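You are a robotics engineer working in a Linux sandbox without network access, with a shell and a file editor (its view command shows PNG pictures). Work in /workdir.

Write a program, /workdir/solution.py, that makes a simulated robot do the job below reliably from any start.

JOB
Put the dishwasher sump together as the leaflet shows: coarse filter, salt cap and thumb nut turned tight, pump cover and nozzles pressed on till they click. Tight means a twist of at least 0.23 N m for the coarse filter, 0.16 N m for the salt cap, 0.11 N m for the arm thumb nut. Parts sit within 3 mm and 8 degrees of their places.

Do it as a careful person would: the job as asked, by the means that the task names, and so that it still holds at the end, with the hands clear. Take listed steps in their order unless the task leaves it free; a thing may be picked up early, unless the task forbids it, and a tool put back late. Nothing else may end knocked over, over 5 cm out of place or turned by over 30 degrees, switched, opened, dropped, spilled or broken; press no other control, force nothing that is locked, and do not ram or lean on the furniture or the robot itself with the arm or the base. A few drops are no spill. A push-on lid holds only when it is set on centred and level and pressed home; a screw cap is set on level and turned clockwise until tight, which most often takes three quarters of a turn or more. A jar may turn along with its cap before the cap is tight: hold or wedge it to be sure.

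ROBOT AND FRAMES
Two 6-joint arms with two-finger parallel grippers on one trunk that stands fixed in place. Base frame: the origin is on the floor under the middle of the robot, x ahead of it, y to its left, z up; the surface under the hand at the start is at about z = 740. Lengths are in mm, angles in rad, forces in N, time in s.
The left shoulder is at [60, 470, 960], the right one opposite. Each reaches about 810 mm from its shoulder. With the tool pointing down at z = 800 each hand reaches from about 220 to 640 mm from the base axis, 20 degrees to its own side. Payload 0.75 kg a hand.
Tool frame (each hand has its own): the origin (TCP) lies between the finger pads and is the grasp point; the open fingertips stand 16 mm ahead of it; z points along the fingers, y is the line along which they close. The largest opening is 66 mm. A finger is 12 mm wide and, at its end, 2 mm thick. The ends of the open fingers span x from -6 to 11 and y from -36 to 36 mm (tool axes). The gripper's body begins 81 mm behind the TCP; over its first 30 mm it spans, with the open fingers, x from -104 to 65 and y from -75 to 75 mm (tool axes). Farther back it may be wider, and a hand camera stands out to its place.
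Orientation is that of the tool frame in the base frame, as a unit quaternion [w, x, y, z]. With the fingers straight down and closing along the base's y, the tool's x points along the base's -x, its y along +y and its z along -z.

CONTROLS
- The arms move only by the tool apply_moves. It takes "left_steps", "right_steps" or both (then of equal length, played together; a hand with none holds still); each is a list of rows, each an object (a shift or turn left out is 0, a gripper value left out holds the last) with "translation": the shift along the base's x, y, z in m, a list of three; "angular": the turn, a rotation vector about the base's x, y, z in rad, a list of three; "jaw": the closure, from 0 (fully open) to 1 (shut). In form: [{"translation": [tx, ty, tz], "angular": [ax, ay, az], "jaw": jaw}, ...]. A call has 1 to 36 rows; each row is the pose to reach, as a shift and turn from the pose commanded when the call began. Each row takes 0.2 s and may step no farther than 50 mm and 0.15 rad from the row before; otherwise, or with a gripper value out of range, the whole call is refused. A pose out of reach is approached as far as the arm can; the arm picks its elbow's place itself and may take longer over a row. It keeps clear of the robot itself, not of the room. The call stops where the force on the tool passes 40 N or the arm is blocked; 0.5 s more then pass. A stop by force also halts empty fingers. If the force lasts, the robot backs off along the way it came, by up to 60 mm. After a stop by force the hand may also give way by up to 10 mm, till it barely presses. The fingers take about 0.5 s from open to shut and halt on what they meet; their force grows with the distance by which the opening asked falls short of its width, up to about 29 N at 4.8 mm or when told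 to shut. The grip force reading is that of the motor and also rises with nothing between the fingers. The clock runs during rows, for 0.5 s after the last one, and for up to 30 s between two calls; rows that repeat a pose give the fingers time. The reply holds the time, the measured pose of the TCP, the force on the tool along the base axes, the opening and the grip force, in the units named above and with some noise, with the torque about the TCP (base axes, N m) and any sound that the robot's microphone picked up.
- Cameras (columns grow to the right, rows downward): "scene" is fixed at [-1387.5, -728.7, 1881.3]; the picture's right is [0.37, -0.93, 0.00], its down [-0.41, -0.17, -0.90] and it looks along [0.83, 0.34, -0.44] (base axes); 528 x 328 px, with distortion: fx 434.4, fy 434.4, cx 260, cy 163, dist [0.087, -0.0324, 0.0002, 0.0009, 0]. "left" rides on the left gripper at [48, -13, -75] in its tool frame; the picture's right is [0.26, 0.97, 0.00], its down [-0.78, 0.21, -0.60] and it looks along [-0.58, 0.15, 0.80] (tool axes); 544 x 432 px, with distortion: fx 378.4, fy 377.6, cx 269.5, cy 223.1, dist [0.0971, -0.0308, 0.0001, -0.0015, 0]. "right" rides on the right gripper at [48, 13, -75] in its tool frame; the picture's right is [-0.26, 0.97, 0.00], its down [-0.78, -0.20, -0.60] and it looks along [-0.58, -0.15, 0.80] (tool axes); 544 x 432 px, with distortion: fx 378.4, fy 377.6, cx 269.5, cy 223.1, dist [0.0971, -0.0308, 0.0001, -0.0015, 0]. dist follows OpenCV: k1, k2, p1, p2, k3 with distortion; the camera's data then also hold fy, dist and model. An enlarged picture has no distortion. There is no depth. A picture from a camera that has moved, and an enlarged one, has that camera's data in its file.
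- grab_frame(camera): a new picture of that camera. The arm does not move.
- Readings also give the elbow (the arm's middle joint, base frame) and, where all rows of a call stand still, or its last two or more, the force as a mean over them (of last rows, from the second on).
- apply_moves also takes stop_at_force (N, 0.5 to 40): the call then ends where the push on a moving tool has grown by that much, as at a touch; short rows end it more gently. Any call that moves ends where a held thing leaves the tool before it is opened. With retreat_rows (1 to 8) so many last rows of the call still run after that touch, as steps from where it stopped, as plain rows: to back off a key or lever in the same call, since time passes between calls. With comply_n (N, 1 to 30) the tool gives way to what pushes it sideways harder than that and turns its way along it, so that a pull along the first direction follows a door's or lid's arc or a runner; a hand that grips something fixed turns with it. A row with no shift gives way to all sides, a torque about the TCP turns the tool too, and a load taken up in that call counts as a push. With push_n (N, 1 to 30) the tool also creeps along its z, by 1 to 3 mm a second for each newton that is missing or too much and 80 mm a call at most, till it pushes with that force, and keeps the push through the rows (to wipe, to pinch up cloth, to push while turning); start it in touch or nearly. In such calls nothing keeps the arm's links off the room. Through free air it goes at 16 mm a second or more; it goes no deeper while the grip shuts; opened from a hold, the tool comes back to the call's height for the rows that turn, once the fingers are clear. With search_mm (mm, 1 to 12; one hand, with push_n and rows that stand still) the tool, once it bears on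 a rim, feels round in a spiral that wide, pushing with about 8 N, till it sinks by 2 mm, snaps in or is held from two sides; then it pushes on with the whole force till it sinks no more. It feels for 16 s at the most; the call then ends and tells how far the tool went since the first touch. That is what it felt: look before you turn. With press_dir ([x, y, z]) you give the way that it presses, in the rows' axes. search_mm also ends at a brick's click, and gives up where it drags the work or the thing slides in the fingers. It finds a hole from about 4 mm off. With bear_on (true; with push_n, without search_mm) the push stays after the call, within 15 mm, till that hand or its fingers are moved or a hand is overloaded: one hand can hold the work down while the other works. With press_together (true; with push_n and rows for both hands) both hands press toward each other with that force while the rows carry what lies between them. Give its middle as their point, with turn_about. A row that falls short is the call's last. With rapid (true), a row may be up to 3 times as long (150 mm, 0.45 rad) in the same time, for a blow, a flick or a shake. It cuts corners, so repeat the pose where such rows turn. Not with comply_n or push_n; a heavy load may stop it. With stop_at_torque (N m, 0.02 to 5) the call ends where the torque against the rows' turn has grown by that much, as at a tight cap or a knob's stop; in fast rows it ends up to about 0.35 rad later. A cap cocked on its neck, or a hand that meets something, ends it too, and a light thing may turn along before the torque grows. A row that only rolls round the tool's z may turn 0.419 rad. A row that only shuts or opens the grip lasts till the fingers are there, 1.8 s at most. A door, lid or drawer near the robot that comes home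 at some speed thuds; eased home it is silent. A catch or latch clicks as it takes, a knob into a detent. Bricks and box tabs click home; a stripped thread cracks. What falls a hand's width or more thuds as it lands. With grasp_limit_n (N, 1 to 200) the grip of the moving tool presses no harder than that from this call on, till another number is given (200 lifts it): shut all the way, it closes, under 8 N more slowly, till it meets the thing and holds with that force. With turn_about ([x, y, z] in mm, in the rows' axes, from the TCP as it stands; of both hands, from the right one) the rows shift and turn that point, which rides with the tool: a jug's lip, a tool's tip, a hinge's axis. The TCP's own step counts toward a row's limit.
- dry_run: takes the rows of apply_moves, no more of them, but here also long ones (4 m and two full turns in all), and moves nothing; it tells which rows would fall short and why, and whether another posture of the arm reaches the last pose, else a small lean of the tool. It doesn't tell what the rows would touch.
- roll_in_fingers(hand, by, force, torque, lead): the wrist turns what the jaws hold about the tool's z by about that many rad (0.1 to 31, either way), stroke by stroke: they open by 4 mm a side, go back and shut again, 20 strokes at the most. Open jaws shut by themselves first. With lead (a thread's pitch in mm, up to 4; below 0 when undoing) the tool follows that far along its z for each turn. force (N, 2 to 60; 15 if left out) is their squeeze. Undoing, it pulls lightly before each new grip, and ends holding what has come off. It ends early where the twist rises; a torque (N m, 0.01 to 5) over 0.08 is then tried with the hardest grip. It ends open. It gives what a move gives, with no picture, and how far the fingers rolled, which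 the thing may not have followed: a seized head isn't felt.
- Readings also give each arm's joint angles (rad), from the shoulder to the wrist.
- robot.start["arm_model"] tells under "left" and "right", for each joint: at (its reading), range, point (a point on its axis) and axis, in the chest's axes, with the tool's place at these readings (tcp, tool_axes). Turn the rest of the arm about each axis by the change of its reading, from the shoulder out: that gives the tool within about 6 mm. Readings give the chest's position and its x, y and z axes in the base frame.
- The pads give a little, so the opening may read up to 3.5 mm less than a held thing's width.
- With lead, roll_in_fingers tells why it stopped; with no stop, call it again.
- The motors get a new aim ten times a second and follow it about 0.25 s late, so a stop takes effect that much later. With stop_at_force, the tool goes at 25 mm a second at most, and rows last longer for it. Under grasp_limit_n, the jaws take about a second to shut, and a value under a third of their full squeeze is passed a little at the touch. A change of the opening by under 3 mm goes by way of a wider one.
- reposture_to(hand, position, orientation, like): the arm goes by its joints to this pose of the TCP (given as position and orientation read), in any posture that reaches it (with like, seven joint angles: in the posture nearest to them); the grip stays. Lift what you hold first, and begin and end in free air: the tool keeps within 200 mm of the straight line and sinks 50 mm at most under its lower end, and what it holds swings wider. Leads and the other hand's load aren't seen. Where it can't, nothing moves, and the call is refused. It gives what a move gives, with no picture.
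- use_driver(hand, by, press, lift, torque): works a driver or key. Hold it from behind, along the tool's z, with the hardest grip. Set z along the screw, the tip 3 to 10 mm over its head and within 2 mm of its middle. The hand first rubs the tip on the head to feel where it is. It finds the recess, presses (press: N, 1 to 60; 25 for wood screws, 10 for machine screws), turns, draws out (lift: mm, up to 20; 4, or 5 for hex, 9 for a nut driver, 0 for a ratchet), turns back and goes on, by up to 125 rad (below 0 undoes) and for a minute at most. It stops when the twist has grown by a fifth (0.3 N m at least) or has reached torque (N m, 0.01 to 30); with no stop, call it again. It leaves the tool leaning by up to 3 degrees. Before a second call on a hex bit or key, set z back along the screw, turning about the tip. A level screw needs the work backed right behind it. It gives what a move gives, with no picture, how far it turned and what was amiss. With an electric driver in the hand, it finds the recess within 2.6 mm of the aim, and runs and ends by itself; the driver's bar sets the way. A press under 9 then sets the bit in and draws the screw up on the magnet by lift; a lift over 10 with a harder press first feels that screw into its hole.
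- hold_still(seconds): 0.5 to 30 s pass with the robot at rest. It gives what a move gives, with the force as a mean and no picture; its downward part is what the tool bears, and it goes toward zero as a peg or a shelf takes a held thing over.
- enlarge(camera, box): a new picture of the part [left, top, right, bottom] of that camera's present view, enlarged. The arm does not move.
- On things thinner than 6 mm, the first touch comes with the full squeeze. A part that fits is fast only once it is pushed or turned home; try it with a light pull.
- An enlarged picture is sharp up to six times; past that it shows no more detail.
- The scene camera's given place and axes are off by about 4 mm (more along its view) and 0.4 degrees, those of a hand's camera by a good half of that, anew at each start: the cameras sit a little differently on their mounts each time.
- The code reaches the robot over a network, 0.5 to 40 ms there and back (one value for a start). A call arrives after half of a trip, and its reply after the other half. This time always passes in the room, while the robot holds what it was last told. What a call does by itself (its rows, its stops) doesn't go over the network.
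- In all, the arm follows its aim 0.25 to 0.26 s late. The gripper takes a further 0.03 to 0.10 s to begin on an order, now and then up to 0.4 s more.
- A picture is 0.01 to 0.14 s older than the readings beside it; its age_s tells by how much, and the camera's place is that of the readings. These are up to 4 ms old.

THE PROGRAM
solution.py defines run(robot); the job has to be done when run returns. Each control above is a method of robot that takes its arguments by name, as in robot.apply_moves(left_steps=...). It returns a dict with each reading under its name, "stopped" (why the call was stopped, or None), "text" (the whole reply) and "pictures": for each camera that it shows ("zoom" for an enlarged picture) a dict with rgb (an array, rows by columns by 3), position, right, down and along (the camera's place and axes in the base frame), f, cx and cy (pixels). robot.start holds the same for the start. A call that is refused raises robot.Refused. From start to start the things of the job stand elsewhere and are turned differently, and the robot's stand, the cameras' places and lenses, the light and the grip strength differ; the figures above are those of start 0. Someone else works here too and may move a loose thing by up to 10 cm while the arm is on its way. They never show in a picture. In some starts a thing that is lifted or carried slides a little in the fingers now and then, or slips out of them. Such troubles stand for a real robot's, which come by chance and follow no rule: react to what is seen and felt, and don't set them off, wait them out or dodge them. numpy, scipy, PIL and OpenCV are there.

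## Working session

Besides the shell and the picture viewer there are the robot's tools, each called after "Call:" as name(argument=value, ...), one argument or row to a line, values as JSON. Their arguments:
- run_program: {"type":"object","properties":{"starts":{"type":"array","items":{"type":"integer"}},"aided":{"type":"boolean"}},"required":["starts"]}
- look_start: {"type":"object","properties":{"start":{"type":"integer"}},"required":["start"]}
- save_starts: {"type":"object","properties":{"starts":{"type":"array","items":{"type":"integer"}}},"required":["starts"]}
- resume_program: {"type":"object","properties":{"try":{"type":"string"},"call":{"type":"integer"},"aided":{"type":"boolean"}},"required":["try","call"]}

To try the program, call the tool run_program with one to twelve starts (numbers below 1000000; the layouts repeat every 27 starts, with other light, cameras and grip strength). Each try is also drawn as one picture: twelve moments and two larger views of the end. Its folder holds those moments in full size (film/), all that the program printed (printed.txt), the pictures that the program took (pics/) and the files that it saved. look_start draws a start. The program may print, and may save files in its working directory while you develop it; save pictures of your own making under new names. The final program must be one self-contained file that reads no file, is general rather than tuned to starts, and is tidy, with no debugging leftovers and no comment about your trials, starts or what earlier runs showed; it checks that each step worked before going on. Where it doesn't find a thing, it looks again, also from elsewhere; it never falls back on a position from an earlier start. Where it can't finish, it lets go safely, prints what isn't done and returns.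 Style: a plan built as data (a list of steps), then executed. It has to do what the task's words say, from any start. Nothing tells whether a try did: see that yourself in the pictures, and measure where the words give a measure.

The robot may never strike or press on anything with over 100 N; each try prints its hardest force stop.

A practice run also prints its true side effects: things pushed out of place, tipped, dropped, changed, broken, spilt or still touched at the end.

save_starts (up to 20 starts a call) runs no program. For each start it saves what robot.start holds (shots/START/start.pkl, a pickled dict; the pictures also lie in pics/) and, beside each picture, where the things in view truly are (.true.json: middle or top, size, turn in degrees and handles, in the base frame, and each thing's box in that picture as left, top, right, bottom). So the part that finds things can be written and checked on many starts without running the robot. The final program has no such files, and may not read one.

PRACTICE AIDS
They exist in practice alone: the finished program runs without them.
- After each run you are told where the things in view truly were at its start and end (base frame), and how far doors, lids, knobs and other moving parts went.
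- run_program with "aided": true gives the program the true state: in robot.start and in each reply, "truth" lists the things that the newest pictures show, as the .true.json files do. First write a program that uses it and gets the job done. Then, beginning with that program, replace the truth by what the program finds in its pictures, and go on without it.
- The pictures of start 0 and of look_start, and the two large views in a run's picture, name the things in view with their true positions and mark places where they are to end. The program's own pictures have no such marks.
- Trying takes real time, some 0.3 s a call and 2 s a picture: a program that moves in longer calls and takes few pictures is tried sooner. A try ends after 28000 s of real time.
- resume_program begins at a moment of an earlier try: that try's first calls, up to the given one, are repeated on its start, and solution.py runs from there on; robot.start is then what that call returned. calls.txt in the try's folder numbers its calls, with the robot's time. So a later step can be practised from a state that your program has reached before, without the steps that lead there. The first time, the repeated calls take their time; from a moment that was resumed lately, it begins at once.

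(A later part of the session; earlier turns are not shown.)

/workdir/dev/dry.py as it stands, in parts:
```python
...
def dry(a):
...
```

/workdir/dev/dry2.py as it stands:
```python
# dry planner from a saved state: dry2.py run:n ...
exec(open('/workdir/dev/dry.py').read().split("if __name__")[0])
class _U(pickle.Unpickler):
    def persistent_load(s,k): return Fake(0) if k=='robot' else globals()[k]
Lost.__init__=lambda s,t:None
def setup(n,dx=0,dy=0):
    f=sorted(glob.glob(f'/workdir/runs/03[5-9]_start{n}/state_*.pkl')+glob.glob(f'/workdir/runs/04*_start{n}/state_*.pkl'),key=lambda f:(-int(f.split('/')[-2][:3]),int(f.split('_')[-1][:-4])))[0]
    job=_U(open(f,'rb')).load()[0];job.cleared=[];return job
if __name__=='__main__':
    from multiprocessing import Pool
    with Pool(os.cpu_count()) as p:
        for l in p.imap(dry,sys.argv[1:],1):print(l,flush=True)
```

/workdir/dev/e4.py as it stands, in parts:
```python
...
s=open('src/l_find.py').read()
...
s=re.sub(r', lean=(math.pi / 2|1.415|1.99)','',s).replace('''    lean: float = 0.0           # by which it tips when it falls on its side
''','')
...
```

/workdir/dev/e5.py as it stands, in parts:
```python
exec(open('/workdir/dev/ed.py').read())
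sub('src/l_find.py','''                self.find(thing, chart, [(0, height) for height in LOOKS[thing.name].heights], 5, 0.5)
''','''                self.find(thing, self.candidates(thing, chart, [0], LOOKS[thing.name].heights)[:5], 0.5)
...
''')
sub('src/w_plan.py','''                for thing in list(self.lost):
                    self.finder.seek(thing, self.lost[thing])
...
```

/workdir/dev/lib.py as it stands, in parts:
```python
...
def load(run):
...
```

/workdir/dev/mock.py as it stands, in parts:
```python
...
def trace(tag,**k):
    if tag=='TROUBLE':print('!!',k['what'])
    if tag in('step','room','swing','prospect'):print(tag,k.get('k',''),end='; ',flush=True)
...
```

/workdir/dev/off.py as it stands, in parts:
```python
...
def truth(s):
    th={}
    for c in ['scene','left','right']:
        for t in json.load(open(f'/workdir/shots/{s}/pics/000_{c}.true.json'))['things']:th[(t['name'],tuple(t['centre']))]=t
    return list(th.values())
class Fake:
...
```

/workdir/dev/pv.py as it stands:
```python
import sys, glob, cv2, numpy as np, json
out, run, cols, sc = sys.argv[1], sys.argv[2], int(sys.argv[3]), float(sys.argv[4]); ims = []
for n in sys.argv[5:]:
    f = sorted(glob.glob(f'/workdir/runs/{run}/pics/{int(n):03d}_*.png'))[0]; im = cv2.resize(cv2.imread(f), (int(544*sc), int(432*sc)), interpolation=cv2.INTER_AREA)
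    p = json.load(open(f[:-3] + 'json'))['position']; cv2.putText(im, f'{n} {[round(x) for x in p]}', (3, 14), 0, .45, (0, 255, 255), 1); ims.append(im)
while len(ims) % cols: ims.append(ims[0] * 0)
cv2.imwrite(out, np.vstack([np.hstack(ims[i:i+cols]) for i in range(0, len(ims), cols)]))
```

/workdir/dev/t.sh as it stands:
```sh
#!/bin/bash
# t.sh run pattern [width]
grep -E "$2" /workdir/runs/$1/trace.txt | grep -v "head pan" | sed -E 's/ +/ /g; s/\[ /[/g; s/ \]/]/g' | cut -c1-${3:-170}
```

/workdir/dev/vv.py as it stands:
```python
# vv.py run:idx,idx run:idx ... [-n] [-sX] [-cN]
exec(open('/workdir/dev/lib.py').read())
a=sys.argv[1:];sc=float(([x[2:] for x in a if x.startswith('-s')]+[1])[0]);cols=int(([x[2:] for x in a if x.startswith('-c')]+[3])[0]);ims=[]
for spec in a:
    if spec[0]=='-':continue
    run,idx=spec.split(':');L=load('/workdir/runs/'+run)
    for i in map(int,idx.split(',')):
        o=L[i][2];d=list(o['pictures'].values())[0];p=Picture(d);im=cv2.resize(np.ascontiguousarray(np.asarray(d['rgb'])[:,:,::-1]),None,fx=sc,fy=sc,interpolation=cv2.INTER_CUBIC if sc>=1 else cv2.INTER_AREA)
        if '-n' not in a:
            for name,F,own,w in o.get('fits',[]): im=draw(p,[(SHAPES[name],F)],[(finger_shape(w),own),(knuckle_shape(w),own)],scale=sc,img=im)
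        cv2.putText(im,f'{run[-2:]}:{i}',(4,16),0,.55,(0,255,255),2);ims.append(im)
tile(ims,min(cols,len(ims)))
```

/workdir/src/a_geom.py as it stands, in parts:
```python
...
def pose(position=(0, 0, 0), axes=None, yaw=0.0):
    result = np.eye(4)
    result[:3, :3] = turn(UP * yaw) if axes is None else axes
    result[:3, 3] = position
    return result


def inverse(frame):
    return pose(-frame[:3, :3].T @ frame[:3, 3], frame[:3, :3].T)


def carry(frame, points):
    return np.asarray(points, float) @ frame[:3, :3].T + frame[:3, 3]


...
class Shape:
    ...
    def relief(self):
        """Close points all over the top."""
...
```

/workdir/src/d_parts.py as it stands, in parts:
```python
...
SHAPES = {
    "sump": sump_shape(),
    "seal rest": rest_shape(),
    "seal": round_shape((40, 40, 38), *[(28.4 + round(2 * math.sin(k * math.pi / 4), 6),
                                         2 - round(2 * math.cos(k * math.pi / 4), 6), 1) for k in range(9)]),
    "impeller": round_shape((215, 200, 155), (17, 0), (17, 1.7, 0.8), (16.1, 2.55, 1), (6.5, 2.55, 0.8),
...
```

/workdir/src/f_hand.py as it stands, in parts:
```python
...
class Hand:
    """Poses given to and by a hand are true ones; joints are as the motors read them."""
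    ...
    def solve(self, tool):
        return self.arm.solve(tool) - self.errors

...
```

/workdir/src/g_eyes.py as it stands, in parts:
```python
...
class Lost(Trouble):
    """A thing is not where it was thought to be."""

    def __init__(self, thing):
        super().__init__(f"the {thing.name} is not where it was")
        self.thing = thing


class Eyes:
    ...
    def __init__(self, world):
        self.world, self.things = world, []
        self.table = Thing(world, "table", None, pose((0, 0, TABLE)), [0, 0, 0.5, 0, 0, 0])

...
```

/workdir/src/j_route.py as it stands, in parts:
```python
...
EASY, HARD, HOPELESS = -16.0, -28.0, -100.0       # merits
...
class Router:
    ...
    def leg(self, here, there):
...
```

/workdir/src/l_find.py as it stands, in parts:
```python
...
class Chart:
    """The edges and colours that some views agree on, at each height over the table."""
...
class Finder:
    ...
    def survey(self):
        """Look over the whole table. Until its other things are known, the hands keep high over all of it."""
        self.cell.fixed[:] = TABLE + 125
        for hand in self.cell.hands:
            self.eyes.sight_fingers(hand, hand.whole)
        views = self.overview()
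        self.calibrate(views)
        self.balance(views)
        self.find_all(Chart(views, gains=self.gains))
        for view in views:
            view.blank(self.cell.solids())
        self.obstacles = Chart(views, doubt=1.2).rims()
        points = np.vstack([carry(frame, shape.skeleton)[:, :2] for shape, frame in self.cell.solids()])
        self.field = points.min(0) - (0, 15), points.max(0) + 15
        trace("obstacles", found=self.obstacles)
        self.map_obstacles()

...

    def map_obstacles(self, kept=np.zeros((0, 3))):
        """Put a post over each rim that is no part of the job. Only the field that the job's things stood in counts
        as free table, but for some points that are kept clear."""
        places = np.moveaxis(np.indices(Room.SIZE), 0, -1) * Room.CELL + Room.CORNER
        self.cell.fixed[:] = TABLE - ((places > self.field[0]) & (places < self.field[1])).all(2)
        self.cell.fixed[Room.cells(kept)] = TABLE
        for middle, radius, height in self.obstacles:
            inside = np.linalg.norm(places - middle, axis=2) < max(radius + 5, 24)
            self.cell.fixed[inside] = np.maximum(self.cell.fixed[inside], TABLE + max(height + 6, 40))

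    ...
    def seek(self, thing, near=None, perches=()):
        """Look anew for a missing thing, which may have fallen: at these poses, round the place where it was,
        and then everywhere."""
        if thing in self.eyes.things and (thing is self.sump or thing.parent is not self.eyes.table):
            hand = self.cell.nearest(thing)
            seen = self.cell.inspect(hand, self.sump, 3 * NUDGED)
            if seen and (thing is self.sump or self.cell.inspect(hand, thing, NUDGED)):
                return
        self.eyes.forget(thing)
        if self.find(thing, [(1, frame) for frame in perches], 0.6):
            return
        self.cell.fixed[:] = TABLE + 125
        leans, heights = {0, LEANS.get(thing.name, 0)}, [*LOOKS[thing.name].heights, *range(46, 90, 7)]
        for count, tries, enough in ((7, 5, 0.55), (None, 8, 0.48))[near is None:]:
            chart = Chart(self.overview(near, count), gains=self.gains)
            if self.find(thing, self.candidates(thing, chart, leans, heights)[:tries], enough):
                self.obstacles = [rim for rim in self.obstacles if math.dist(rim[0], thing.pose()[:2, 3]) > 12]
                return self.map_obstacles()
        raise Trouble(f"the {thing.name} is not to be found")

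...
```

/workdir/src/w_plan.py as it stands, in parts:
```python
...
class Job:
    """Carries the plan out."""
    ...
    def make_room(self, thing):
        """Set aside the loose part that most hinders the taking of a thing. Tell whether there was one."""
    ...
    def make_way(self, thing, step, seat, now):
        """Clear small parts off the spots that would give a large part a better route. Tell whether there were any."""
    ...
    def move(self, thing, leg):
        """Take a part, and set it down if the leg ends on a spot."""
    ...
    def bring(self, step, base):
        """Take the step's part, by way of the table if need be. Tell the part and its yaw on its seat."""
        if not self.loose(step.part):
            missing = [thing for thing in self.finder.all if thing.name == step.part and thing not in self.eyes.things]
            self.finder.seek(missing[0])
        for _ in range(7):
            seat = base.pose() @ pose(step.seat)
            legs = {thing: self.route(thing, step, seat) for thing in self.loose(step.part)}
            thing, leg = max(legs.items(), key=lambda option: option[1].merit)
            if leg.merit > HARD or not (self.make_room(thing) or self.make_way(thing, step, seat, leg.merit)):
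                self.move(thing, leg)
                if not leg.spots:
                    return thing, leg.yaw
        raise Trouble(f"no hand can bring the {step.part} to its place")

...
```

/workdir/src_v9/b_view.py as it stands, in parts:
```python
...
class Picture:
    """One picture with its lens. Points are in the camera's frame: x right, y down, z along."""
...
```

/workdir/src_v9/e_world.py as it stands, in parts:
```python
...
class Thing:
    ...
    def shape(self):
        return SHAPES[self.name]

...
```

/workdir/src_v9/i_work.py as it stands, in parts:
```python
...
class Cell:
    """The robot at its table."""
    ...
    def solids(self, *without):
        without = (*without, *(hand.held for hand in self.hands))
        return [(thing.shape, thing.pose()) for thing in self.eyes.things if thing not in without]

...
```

View /workdir/m.png

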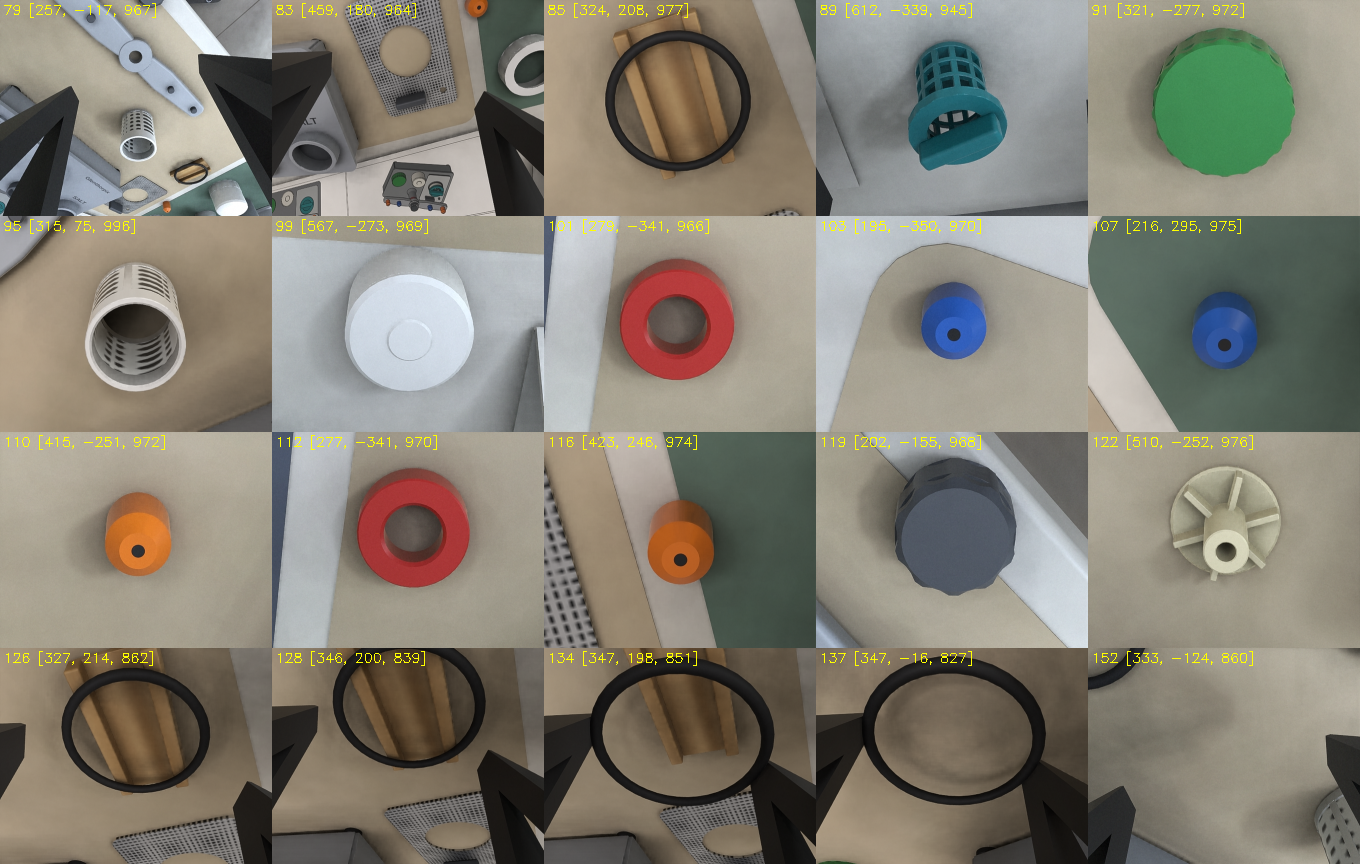

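View /workdir/m2.png

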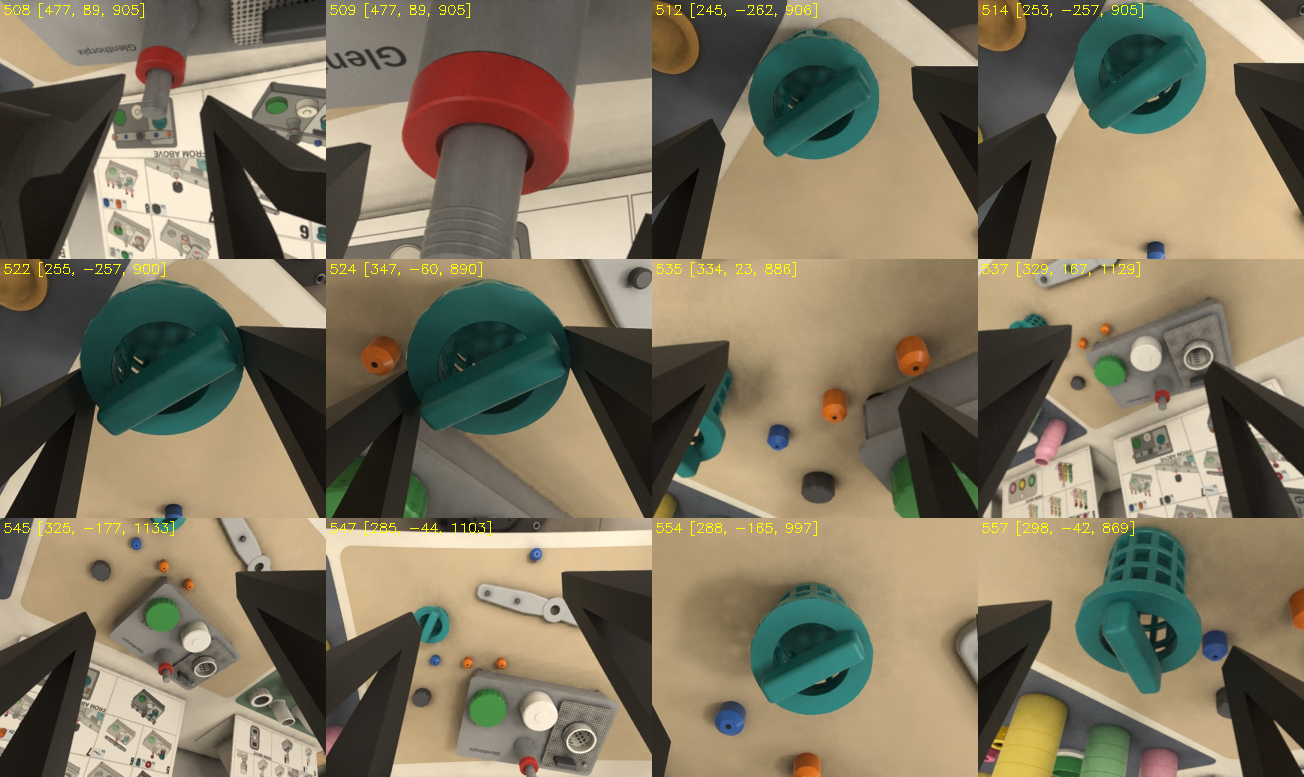

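```bash
cd /workdir; python3 dev/pv.py m2.png 042_start510 4 0.6 557 559 565 572 574 577 579 581; python3 dev/pv.py m.png 042_start504 4 0.6 1089 1090 1092 1095 1097 1103 1106 1107 1113 1120 1122 1131;  awk '$2>870 && $2<960' runs/042_start510/calls.txt | tr '\n' ';'; echo; tail -62 runs/042_start504/calls.txt | tr '\n' ';'
```

```text
532 872.2 s apply_moves;533 872.2 s grab_frame;534 874.8 s apply_moves;535 874.8 s grab_frame;536 878.6 s apply_moves;537 878.6 s grab_frame;538 881.2 s apply_moves;539 881.2 s grab_frame;540 914.4 s apply_moves;541 914.4 s enlarge;542 919.1 s apply_moves;543 919.1 s enlarge;544 924.2 s apply_moves;545 928.4 s apply_moves;546 928.4 s enlarge;547 935.4 s apply_moves;548 939.4 s apply_moves;549 939.4 s enlarge;550 946.0 s apply_moves;551 949.2 s apply_moves;552 949.2 s enlarge;553 952.1 s apply_moves;554 952.1 s grab_frame;555 954.9 s apply_moves;556 955.0 s grab_frame;
1013 1536.9 s apply_moves;1014 1537.8 s apply_moves;1015 1538.8 s apply_moves;1016 1539.7 s apply_moves;1017 1541.1 s apply_moves;1018 1542.8 s apply_moves;1019 1542.9 s grab_frame;1020 1548.9 s apply_moves;1021 1549.8 s apply_moves;1022 1551.2 s apply_moves;1023 1552.4 s apply_moves;1024 1553.9 s apply_moves;1025 1555.0 s apply_moves;1026 1555.9 s apply_moves;1027 1556.9 s apply_moves;1028 1558.2 s apply_moves;1029 1560.0 s apply_moves;1030 1560.0 s grab_frame;1031 1562.0 s apply_moves;1032 1562.0 s grab_frame;1033 1562.2 s enlarge;1034 1565.8 s apply_moves;1035 1565.8 s grab_frame;1036 1576.5 s apply_moves;1037 1581.5 s apply_moves;1038 1581.5 s enlarge;1039 1583.0 s apply_moves;1040 1583.0 s enlarge;1041 1584.0 s apply_moves;1042 1585.3 s apply_moves;1043 1586.7 s apply_moves;1044 1588.2 s apply_moves;1045 1590.0 s apply_moves;1046 1590.0 s enlarge;1047 1596.1 s apply_moves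;1048 1597.9 s apply_moves;1049 1597.9 s grab_frame;1050 1598.2 s enlarge;1051 1600.3 s apply_moves;1052 1601.6 s apply_moves;1053 1602.8 s apply_moves;1054 1603.9 s apply_moves;1055 1605.1 s apply_moves;1056 1605.1 s grab_frame;1057 1606.4 s apply_moves;1058 1607.5 s apply_moves;1059 1608.5 s apply_moves;1060 1610.5 s apply_moves;1061 1612.2 s apply_moves;1062 1614.4 s apply_moves;1063 1614.5 s grab_frame;1064 1619.6 s apply_moves;1065 1619.6 s grab_frame;1066 1625.0 s apply_moves;1067 1625.0 s grab_frame;1068 1630.0 s apply_moves;1069 1630.1 s grab_frame;1070 1635.2 s apply_moves;1071 1635.2 s grab_frame;1072 1640.4 s apply_moves;1073 1640.4 s grab_frame;1074 1647.0 s apply_moves;
```

View /workdir/m2.png

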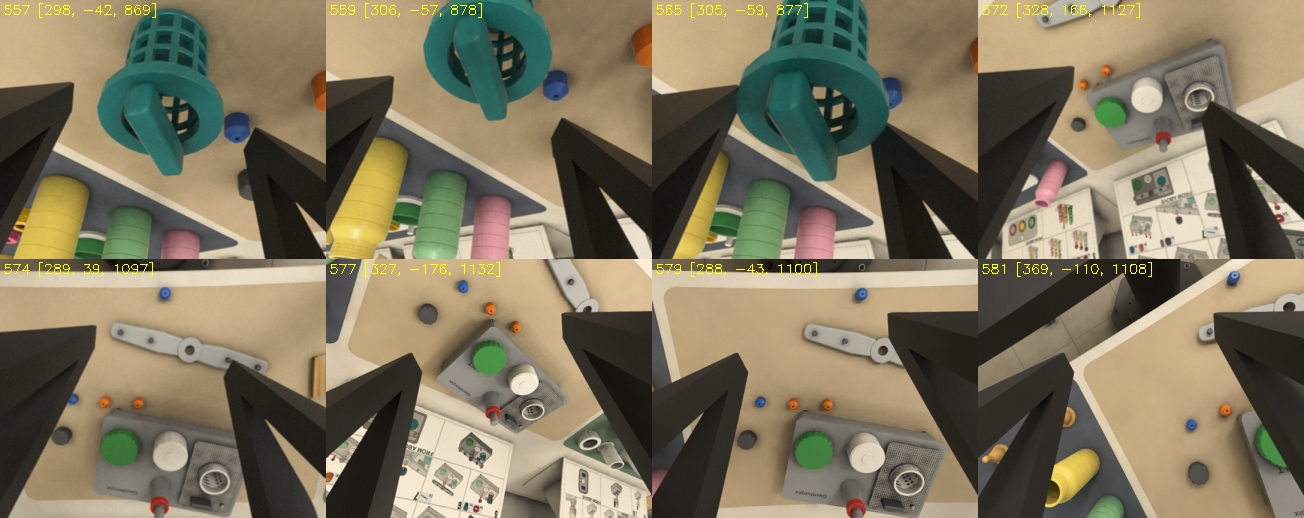

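View /workdir/m.png

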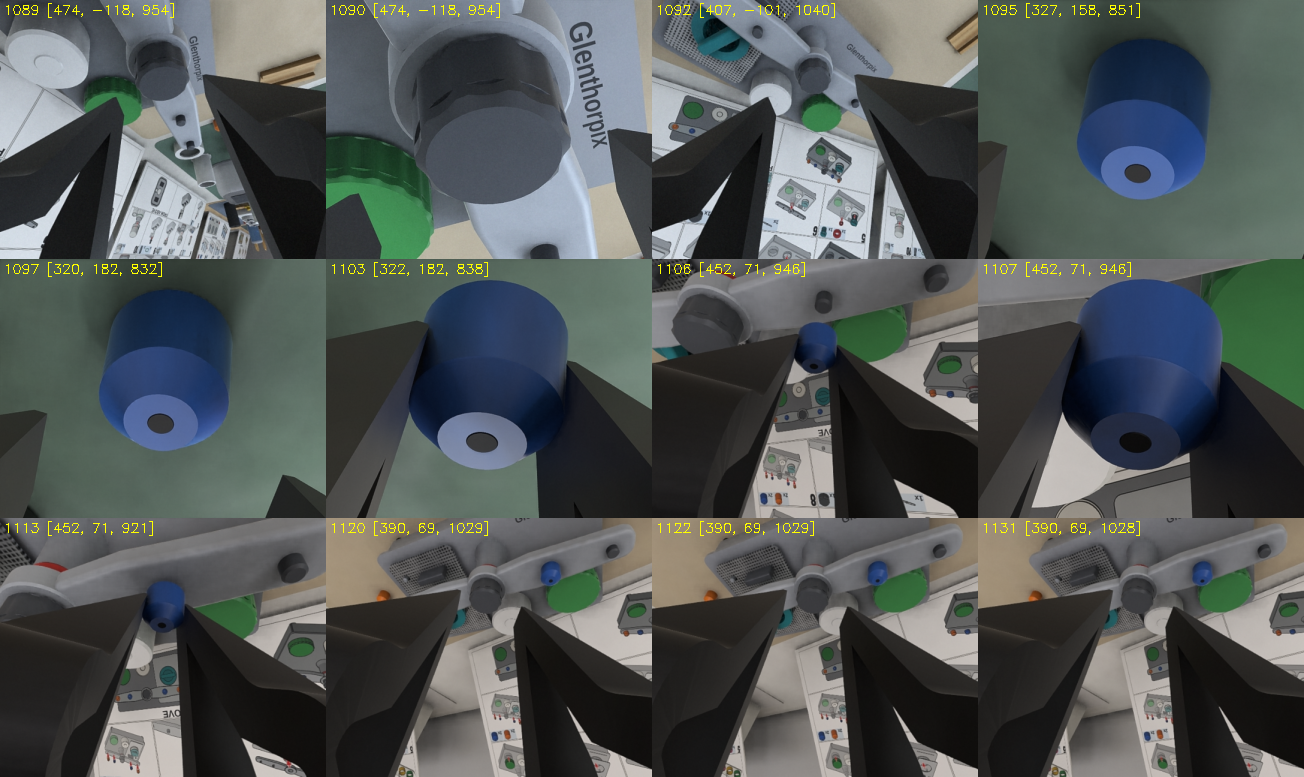

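Call:
save_starts(
  starts=[500,501,502,503,504,505,506,507,508,509,510,511],
)

```text
shots/500: start.pkl, pics/000_scene.true.json, pics/000_right.true.json, pics/000_left.true.json
shots/501: start.pkl, pics/000_scene.true.json, pics/000_right.true.json, pics/000_left.true.json
shots/502: start.pkl, pics/000_scene.true.json, pics/000_right.true.json, pics/000_left.true.json
shots/503: start.pkl, pics/000_scene.true.json, pics/000_right.true.json, pics/000_left.true.json
shots/504: start.pkl, pics/000_scene.true.json, pics/000_right.true.json, pics/000_left.true.json
shots/505: start.pkl, pics/000_scene.true.json, pics/000_right.true.json, pics/000_left.true.json
shots/506: start.pkl, pics/000_scene.true.json, pics/000_right.true.json, pics/000_left.true.json
shots/507: start.pkl, pics/000_scene.true.json, pics/000_right.true.json, pics/000_left.true.json
shots/508: start.pkl, pics/000_scene.true.json, pics/000_right.true.json, pics/000_left.true.json
shots/509: start.pkl, pics/000_scene.true.json, pics/000_right.true.json, pics/000_left.true.json
shots/510: start.pkl, pics/000_scene.true.json, pics/000_right.true.json, pics/000_left.true.json
shots/511: start.pkl, pics/000_scene.true.json, pics/000_right.true.json, pics/000_left.true.json
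```

```bash
cd /workdir; cat dev/lib.py | head -20 | cut -c1-220; sed -n 1,14p dev/off.py | cut -c1-220; sed -n 30,40p dev/dry.py | cut -c1-200; dev/t.sh 041_start342 "obstacles" 1500
```

```text
import sys,pickle,json,glob,os,time
for f in sorted(glob.glob('/workdir/src/[a-w]_*.py')):
    exec(compile(open(f).read(),f,'exec'))
np.set_printoptions(suppress=True,linewidth=200,precision=2)
def draw(pic,things,others=(),scale=2,img=None,crop=None):
    im=cv2.resize(pic.raw[:,:,::-1],None,fx=scale,fy=scale,interpolation=cv2.INTER_CUBIC) if img is None else img
    for k,(sh,fr) in enumerate(things):
        o=Outline(pic,sh,fr,list(others)+[t for j,t in enumerate(things) if j!=k],spacing=6/scale)
        if not len(o.points):continue
        for u,kn in zip((o.pixels()+.5)*scale-.5,o.known):
            cv2.circle(im,tuple(np.round(u*8).astype(int)),5,[(0,0,255),(255,0,255),(0,200,0),(255,128,0)][k%4] if kn else (0,200,255),-1,cv2.LINE_AA,3)
    return im
def tile(ims,cols,out='/workdir/m.png',sc=1):
    ims=[cv2.resize(i,None,fx=sc,fy=sc,interpolation=cv2.INTER_AREA) if sc!=1 else i for i in ims]
    H=max(i.shape[0] for i in ims);W=max(i.shape[1] for i in ims)
    M=np.zeros((H*-(-len(ims)//cols),W*cols,3),np.uint8)
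    for k,i in enumerate(ims):M[k//cols*H:k//cols*H+i.shape[0],k%cols*W:k%cols*W+i.shape[1]]=i
    cv2.imwrite(out,M)
def bundle(make,par,free,pics,frames,others=None,reaches=(10,8,6,4,3,3),spread=(30,30,30,.2,.2,.2),psig=3.0,verbose=True):
    """joint fit of shape parameters and one pose per picture"""
# offline route check over layouts
exec(open('/workdir/dev/lib.py').read())
_t=trace;exec(open('/workdir/dev/dbg.py').read().split('class _P')[0]);trace=_t
def truth(s):
    th={}
    for c in ['scene','left','right']:
        for t in json.load(open(f'/workdir/shots/{s}/pics/000_{c}.true.json'))['things']:th[(t['name'],tuple(t['centre']))]=t
    return list(th.values())
class Fake:
    def __init__(s,n): s.start=pickle.load(open(f'/workdir/shots/{n}/start.pkl','rb'))
    def reposture_to(s,**k): return s.start
def make(n):
    c=Cell(Fake(n));from_truth(c,truth(n));return c
LAY=pickle.load(open('/workdir/dev/layouts.pkl','rb'));truth=lambda s:LAY[s%27]
        except Exception as e:out.append('FAIL '+str(e));break
        thing.put(base,pose(step.seat,yaw=yaw),EXACT);job.fitted[step]=thing
        if step.twist:
            l=job.router(step.grip,thing).best_stroke(thing.pose())
            if l is None or l.yaw>-1.2:out.append(f"STROKE({step.part[:4]}{l and round(l.yaw,1)})")
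    return f"{a} {time.process_time()-t0:.0f}s "+' '.join(out)
if __name__=='__main__':
    from multiprocessing import Pool
    with Pool(os.cpu_count()) as p:
        for l in p.imap(dry,sys.argv[1:],1):print(l,flush=True)
[107] obstacles [(318, -402, 18, 3), (320, -402, 18, 3), (320, -470, 18, 6), (320, -402, 18, 6), (516, -530, 26, 9), (520, -532, 32, 12), (414, -608, 12, 18), (414, -522, 12, 18), (582, 264, 20, 21), (584, 264, 18, 21), (396, 266, 26, 42), (584, 346, 14, 60), (398, 346, 14, 66), (398, 346, 14, 69), (488, 276, 16, 72), (490, 332, 24, 72), (314, 304, 14, 75), (488, 334, 22, 75), (464, 484, 20, 102), (490, -408, 14, 108), (404, -408, 14, 111), (488, -408, 14, 111), (488, -406, 14, 111), (572, -406, 14, 114)]
```

```bash
cd /workdir; cat > dev/resurvey.py <<'E'
# resurvey.py RUN START : the survey, replayed from a try's pictures
exec(open('/workdir/dev/dry.py').read().split("if __name__")[0])
def resurvey(run, n, quiet=False):
    files = sorted((f for f in glob.glob(f'/workdir/runs/{run}_start{n}/pics/*.png') if not f.split('/')[-1].startswith('000')), key=lambda f: int(f.split('/')[-1].split('_')[0]))
    def look(s, box=None):
        f = files.pop(0); assert (box is None and f.endswith(s.side + '.png')) or (box is not None and 'zoom' in f) or 'zoom' in f, (f, box)
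        d = json.load(open(f[:-3] + 'json')); d['rgb'] = cv2.imread(f)[:, :, ::-1]; p = Picture(d)
        if box is None: s.whole = p
        s.joints = s.arm.solve(p.read @ inverse(s.mount)); return p
    def travel(s, hand, tool, rest=3): hand.joints = hand.solve(tool)
    Hand.look, Cell.travel = look, travel
    def tr(tag, **k):
        if tag == 'candidate' and not quiet: print(k['thing'].name, k['at'], round(k['share'], 2), round(k['gap'], 2))
        if tag == 'obstacles': print(n, [(*np.round(m).astype(int).tolist(), int(r), int(h)) for m, r, h in k['found']])
    globals()['trace'] = tr
    job = Job(Fake(n)); job.finder.survey(); return job
class P(pickle.Pickler):
    def persistent_id(s, o):
        if isinstance(o, Fake): return 'robot'
        if isinstance(o, type) and o.__module__ == Cell.__module__: return o.__name__
if __name__ == '__main__':
    for n in sys.argv[2:]:
        job = resurvey(sys.argv[1], int(n), len(sys.argv) > 3)
        with open(f'/workdir/runs/{sys.argv[1]}_start{n}/state_0.pkl', 'wb') as f: P(f, 2).dump((job, 0))
E
export OMP_NUM_THREADS=1 OPENBLAS_NUM_THREADS=1; time python3 dev/resurvey.py 042 504 2>&1 | tail -22; time python3 dev/dry2.py 504
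```

```text
spray arm [314. -58. 740.] 0.81 0.3
flat screen [542. 150. 740.] 0.89 0.68
seal [406. 166. 749.] 1.0 1.07
coarse filter [ 774. -322.  740.] 0.7 0.7
salt cap [ 402. -250.  740.] 0.65 0.67
fine filter [386.  16. 740.] 0.95 0.86
pump cover [ 670. -254.  740.] 0.67 0.1
bearing ring [ 362. -324.  740.] 0.87 0.87
blue nozzle [ 276. -322.  740.] 0.86 1.13
blue nozzle [296. 250. 740.] 0.96 1.36
orange nozzle [ 496. -228.  740.] 0.94 0.78
orange nozzle [ 362. -326.  740.] 0.26 1.81
orange nozzle [512. 222. 740.] 0.95 0.92
thumb nut [258. -90. 740.] 0.62 0.42
impeller [ 592. -234.  740.] 0.7 0.34
504 [(276, -324, 16, 0), (320, -540, 18, 0), (276, -324, 16, 3), (320, -470, 18, 3), (320, -402, 18, 3), (320, -402, 18, 6), (518, -530, 26, 9), (416, -610, 12, 15), (414, -522, 12, 18), (416, -608, 12, 18), (584, 266, 20, 21), (396, 266, 26, 42), (584, 346, 16, 60), (400, 346, 14, 66), (490, 276, 18, 72), (490, 334, 22, 72), (314, 304, 14, 75), (490, 334, 24, 75), (404, -408, 14, 111), (490, -408, 14, 111), (490, -406, 14, 111), (572, -406, 14, 114)]
504 166s P-97+8 134s | sea-21> fla-17> sal-19> STROKE(salt-1.2) coa-19> blu-111 FAIL no hand can bring the blue nozzle to its place
real	1m33.230s
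user	1m37.589s
sys	0m1.351s

real	2m47.340s
user	2m46.382s
sys	0m0.459s
```

```bash
cd /workdir; cat > /tmp/e3.py <<'E'
def sub(path, old, new):
    p = '/workdir/src/' + path; s = open(p).read(); assert s.count(old) == 1, (path, old, s.count(old)); open(p, 'w').write(s.replace(old, new))
sub('l_find.py', '''        self.obstacles = Chart(views, doubt=1.2).rims()
''', '''        self.obstacles = self.foreign(Chart(views, doubt=1.2).rims())
''')
sub('l_find.py', '''                self.obstacles = [rim for rim in self.obstacles if math.dist(rim[0], thing.pose()[:2, 3]) > 12]
''', '''                self.obstacles = self.foreign(self.obstacles)
''')
sub('l_find.py', '''    def map_obstacles(self, kept''', '''    def foreign(self, rims):
        """The rims that stand clear of the job's things, and so are neither these nor their shadows."""
        points = np.vstack([carry(frame, [shape.middle, *shape.relief[::7]]) for shape, frame in self.cell.solids()])
        return [rim for rim in rims if np.linalg.norm(points[:, :2] - rim[0], axis=1).min() > 9]

    def map_obstacles(self, kept''')
sub('g_eyes.py', '''    def __init__(self, thing):
        super().__init__(f"the {thing.name} is not where it was")
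''', '''    def __init__(self, thing, words="is not where it was"):
        super().__init__(f"the {thing.name} {words}")
''')
sub('w_plan.py', '''            if leg.merit > HARD or not (self.make_room(thing) or self.make_way(thing, step, seat, leg.merit)):
                self.move(thing, leg)
                if not leg.spots:
                    return thing, leg.yaw
''', '''            if leg.merit <= HARD and (self.make_room(thing) or self.make_way(thing, step, seat, leg.merit)):
                continue
            if leg.merit < HOPELESS:
                raise Lost(thing, "is seen where no hand can take it to its place")
            self.move(thing, leg)
            if not leg.spots:
                return thing, leg.yaw
''')
E
python3 /tmp/e3.py; cat > /tmp/gh.py <<'E'
exec(open('/workdir/dev/dry.py').read().split("if __name__")[0])
import re
tot = 0
for f in sorted(glob.glob('/workdir/runs/03[5-9]_start*/trace.txt') + glob.glob('/workdir/runs/04[01]_start*/trace.txt')):
    n = int(f.split('start')[1].split('/')[0]); l = [l for l in open(f) if ' obstacles ' in l]
    if not l: continue
    rims = eval(l[0].split('obstacles ')[1]); tot += 1
    job = type('J', (), {})(); pts = []
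    for t in truth(n):
        name = TRUE_NAMES.get(t['name'], t['name'])
        if name in SHAPES: pts.append(carry(pose((*t['centre'][:2], 0), yaw=math.radians(t['yaw'])), [SHAPES[name].middle, *SHAPES[name].relief[::7]]))
    pts = np.vstack(pts)[:, :2]
    others = np.array([t['centre'][:2] for t in truth(n) if TRUE_NAMES.get(t['name'], t['name']) not in SHAPES])
    near = [(r, int(np.linalg.norm(pts - r[:2], axis=1).min()), int(np.linalg.norm(others - r[:2], axis=1).min())) for r in rims if np.linalg.norm(pts - r[:2], axis=1).min() < 40]
    if near: print(f.split('/')[-2], n % 27, sorted(near, key=lambda x: x[1])[:3])
print(tot)
E
python3 /tmp/gh.py | cut -c1-170
```

```text
040_start12 12 [((320, -76, 20, 0), 3, 221)]
50
```

```bash
cd /workdir; sed -i 's/axis=1).min() > 9\]/axis=1).min() > 12]/' src/l_find.py; export OMP_NUM_THREADS=1 OPENBLAS_NUM_THREADS=1; ( (python3 dev/resurvey.py 042 504 2>&1 | tail -1 | cut -c1-200; python3 dev/dry2.py 504) > /tmp/r504.txt 2>&1 & ); for s in $(seq 500 511); do echo -n "$s: "; grep reposture runs/042_start$s/calls.txt | tail -n +3 | awk '{printf "%s ", $1}'; echo; done; for f in runs/03[2-9]_start*/trace.txt runs/04[01]_start???/trace.txt; do awk -v f=$f '/ held thing /&&/change/{t=$4" "$5} /left the tool/{print f, $1, t}' $f; done | sed 's/runs.//; s/.trace.txt//' | head -40; grep -h "held thing" runs/03[5-9]_start*/trace.txt runs/04[01]_start???/trace.txt | awk '{print $4}' | sort | uniq -c | tr '\n' ' '; python3 dev/vv.py 041_start335:567,654 041_start342:682,715 041_start347:568,569 -s0.8
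```

```text
500: 
501: 
502: 
503: 
504: 
505: 
506: 
507: 
508: 
509: 416 
510: 521 
511: 
032_start14 [531] coarse filter
032_start14 [532] coarse filter
034_start119 [186] impeller change
039_start320 [168] flat screen
040_start344 [297] flat screen
041_start335 [568] spray arm
041_start335 [599] spray arm
041_start338 [554] spray arm
041_start342 [683] spray arm
041_start347 [570] spray arm
     41 bearing      89 blue      62 coarse      41 fine      55 flat      56 impeller       7 in     100 orange      52 pump      43 salt      49 seal      43 spray      40 thumb Traceback (most recent call last):
  File "/workdir/dev/vv.py", line 8, in <module>
    o=L[i][2];d=list(o['pictures'].values())[0];p=Picture(d);im=cv2.resize(np.ascontiguousarray(np.asarray(d['rgb'])[:,:,::-1]),None,fx=sc,fy=sc,interpolation=cv2.INTER_CUBIC if sc>=1 else cv2.INTER_AREA)
                ~~~~~~~~~~~~~~~~~~~~~~~~~~~~^^^
IndexError: list index out of range
```

```bash
cd /workdir; python3 - <<'E'
import pickle, numpy as np
for run, side, a, b in (('335','left',564,569),('335','left',597,600),('335','left',651,657),('342','right',679,684),('347','right',565,571),('338','right',550,555)):
    log = pickle.load(open(f'runs/041_start{run}/log.pkl','rb')); print('==', run)
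    for i in range(a, b):
        n, kw, out = log[i]
        t = [(x['centre'], x['yaw'], x['tilt']) for x in out.get('truth', []) if x['name']=='spray arm']
        print(i, n[:5], len(kw.get(side+'_steps', [])), out.get(side+'_position'), out.get(side+'_width'), out.get(side+'_finger_force'), t)
E
python3 dev/vv.py 041_start335:567,654 041_start342:682,715 041_start347:568,604 -s0.8 -n
```

```text
== 335
564 apply 3 [313.2, 77.6, 763.0] 49.0 0.0 [([322.0, 88.0, 750.0], -87.0, 0)]
565 apply 4 [312.1, 76.8, 762.7] 36.5 32.8 [([321.0, 87.0, 750.0], -88.0, 0)]
566 apply 6 [313.2, 76.7, 787.5] 36.5 32.7 [([321.0, 87.0, 774.0], -88.0, 0)]
567 enlar 0 None None None [([321.0, 87.0, 774.0], -88.0, 0)]
568 apply 15 [453.7, 29.0, 863.7] 0.0 25.1 [([318.0, 71.0, 750.0], -82.0, 0)]
== 335
597 apply 3 [307.3, 59.8, 762.6] 49.3 0.1 [([318.0, 71.0, 750.0], -82.0, 0)]
598 apply 4 [308.0, 59.8, 762.8] 36.5 33.2 [([318.0, 71.0, 750.0], -82.0, 0)]
599 apply 6 [310.1, 59.7, 787.5] 0.0 25.8 [([322.0, 71.0, 750.0], -79.0, 0)]
== 335
651 apply 3 [277.6, -17.1, 762.0] 49.3 0.1 [([291.0, -7.0, 750.0], -77.0, 0)]
652 apply 4 [278.1, -17.2, 762.0] 36.8 32.7 [([291.0, -7.0, 750.0], -77.0, 0)]
653 apply 6 [278.6, -15.7, 782.8] 36.8 33.3 [([291.0, -5.0, 770.0], -77.0, 1)]
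654 enlar 0 None None None [([291.0, -5.0, 770.0], -77.0, 1)]
655 apply 16 [555.1, 53.9, 890.5] 36.8 33.3 [([558.0, 60.0, 882.0], -98.0, 0)]
656 grab_ 0 None None None [([558.0, 60.0, 882.0], -98.0, 0)]
== 342
679 apply 3 [314.4, -63.3, 760.1] 49.0 0.0 [([310.0, -55.0, 750.0], -90.0, 0)]
680 apply 4 [314.8, -62.5, 760.2] 36.7 20.9 [([310.0, -54.0, 750.0], -90.0, 0)]
681 apply 6 [314.6, -62.9, 782.8] 36.7 20.9 [([311.0, -55.0, 772.0], -90.0, 0)]
682 enlar 0 None None None [([311.0, -55.0, 772.0], -90.0, 0)]
683 apply 14 [457.7, -25.5, 876.2] 0.0 16.2 [([338.0, -41.0, 750.0], -85.0, 0)]
== 347
565 apply 3 [280.7, -46.8, 758.5] 48.5 0.1 [([278.0, -51.0, 750.0], 88.0, 0)]
566 apply 4 [280.7, -46.8, 758.4] 36.9 23.0 [([278.0, -51.0, 750.0], 87.0, 0)]
567 apply 6 [281.3, -46.7, 782.0] 36.9 23.9 [([278.0, -50.0, 773.0], 87.0, 0)]
568 enlar 0 None None None [([278.0, -50.0, 773.0], 87.0, 0)]
569 apply 5 [359.4, -76.4, 777.1] 0.0 19.0 [([357.0, -81.0, 750.0], 89.0, 0)]
570 apply 2 [359.9, -76.0, 777.6] 0.0 18.8 [([357.0, -81.0, 750.0], 89.0, 0)]
== 338
550 apply 4 [316.3, 79.2, 761.2] 49.5 0.1 [([311.0, 89.0, 750.0], -90.0, 0)]
551 apply 4 [318.2, 79.8, 762.0] 36.8 22.7 [([312.0, 89.0, 750.0], -90.0, 0)]
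552 apply 6 [317.1, 78.3, 783.3] 36.8 22.5 [([311.0, 88.0, 771.0], -90.0, 0)]
553 enlar 0 None None None [([311.0, 88.0, 771.0], -90.0, 0)]
554 apply 19 [409.5, 44.8, 883.6] 0.0 18.3 [([77.0, 87.0, 158.0], -68.0, 90)]
```

View /workdir/m.png

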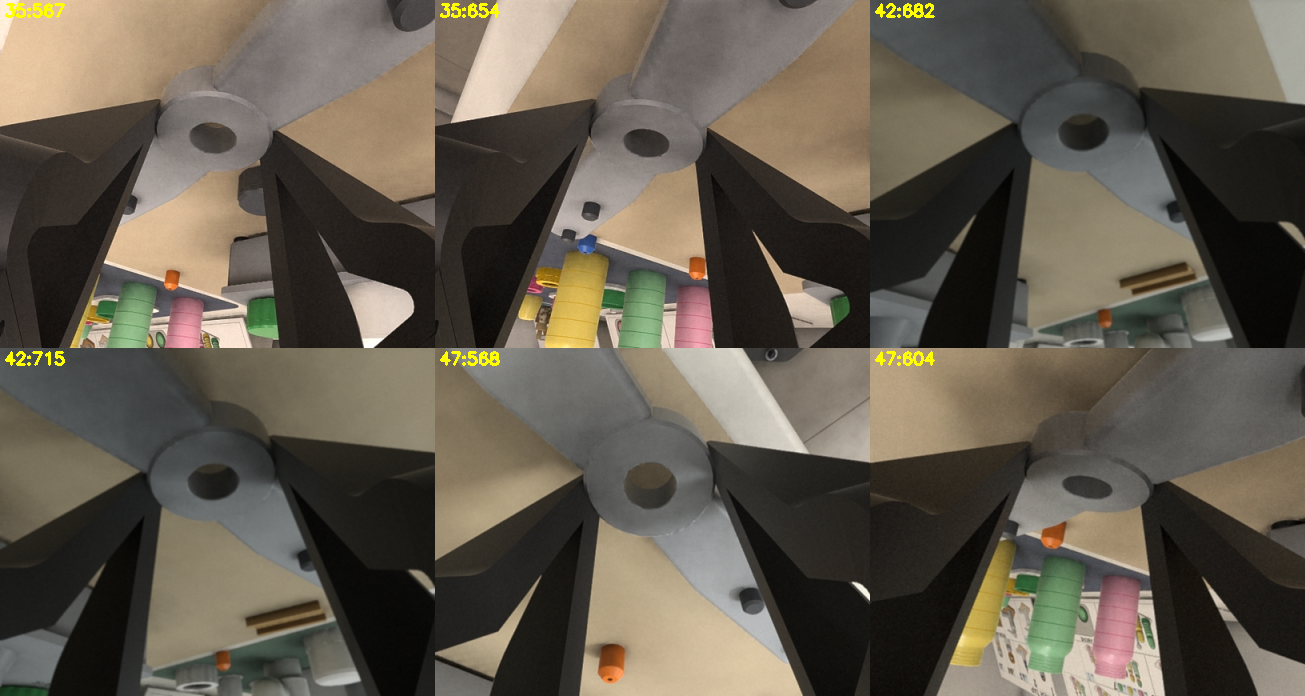

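```bash
cat /tmp/r504.txt
```

```text
(no output)
```

```bash
cd /workdir; cat > dev/ends.py <<'E'
import sys, glob, cv2, numpy as np
ims = []
for d in sorted(glob.glob(f'/workdir/runs/{sys.argv[1]}_start*')):
    if 'put together' not in open(d + '/printed.txt').read(): continue
    f = max(glob.glob(d + '/pics/*.png'), key=lambda f: int(f.split('/')[-1].split('_')[0]))
    im = cv2.imread(f)[:300]; im = cv2.resize(im, None, fx=.85, fy=.85, interpolation=cv2.INTER_AREA); cv2.putText(im, d[-3:], (3, 18), 0, .6, (0, 255, 255), 2); ims.append(im)
while len(ims) % 3: ims.append(ims[0] * 0)
cv2.imwrite('/workdir/m.png', np.vstack([np.hstack(ims[i:i+3]) for i in range(0, len(ims), 3)]))
E
python3 dev/ends.py 042; sed -n '405,425p' runs/042_start509/calls.txt | tr '\n' ';'; sleep 45; cat /tmp/r504.txt
```

```text
405 645.5 s apply_moves;406 645.5 s enlarge;407 647.1 s apply_moves;408 647.2 s enlarge;409 648.4 s apply_moves;410 649.7 s apply_moves;411 650.8 s apply_moves;412 651.9 s apply_moves;413 653.1 s apply_moves;414 654.2 s apply_moves;415 654.9 s apply_moves;416 655.6 s reposture_to;417 656.9 s apply_moves;418 658.9 s apply_moves;419 665.2 s apply_moves;420 665.2 s grab_frame;421 667.6 s apply_moves;422 667.6 s grab_frame;423 670.6 s apply_moves;424 670.6 s grab_frame;425 674.0 s apply_moves;
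```

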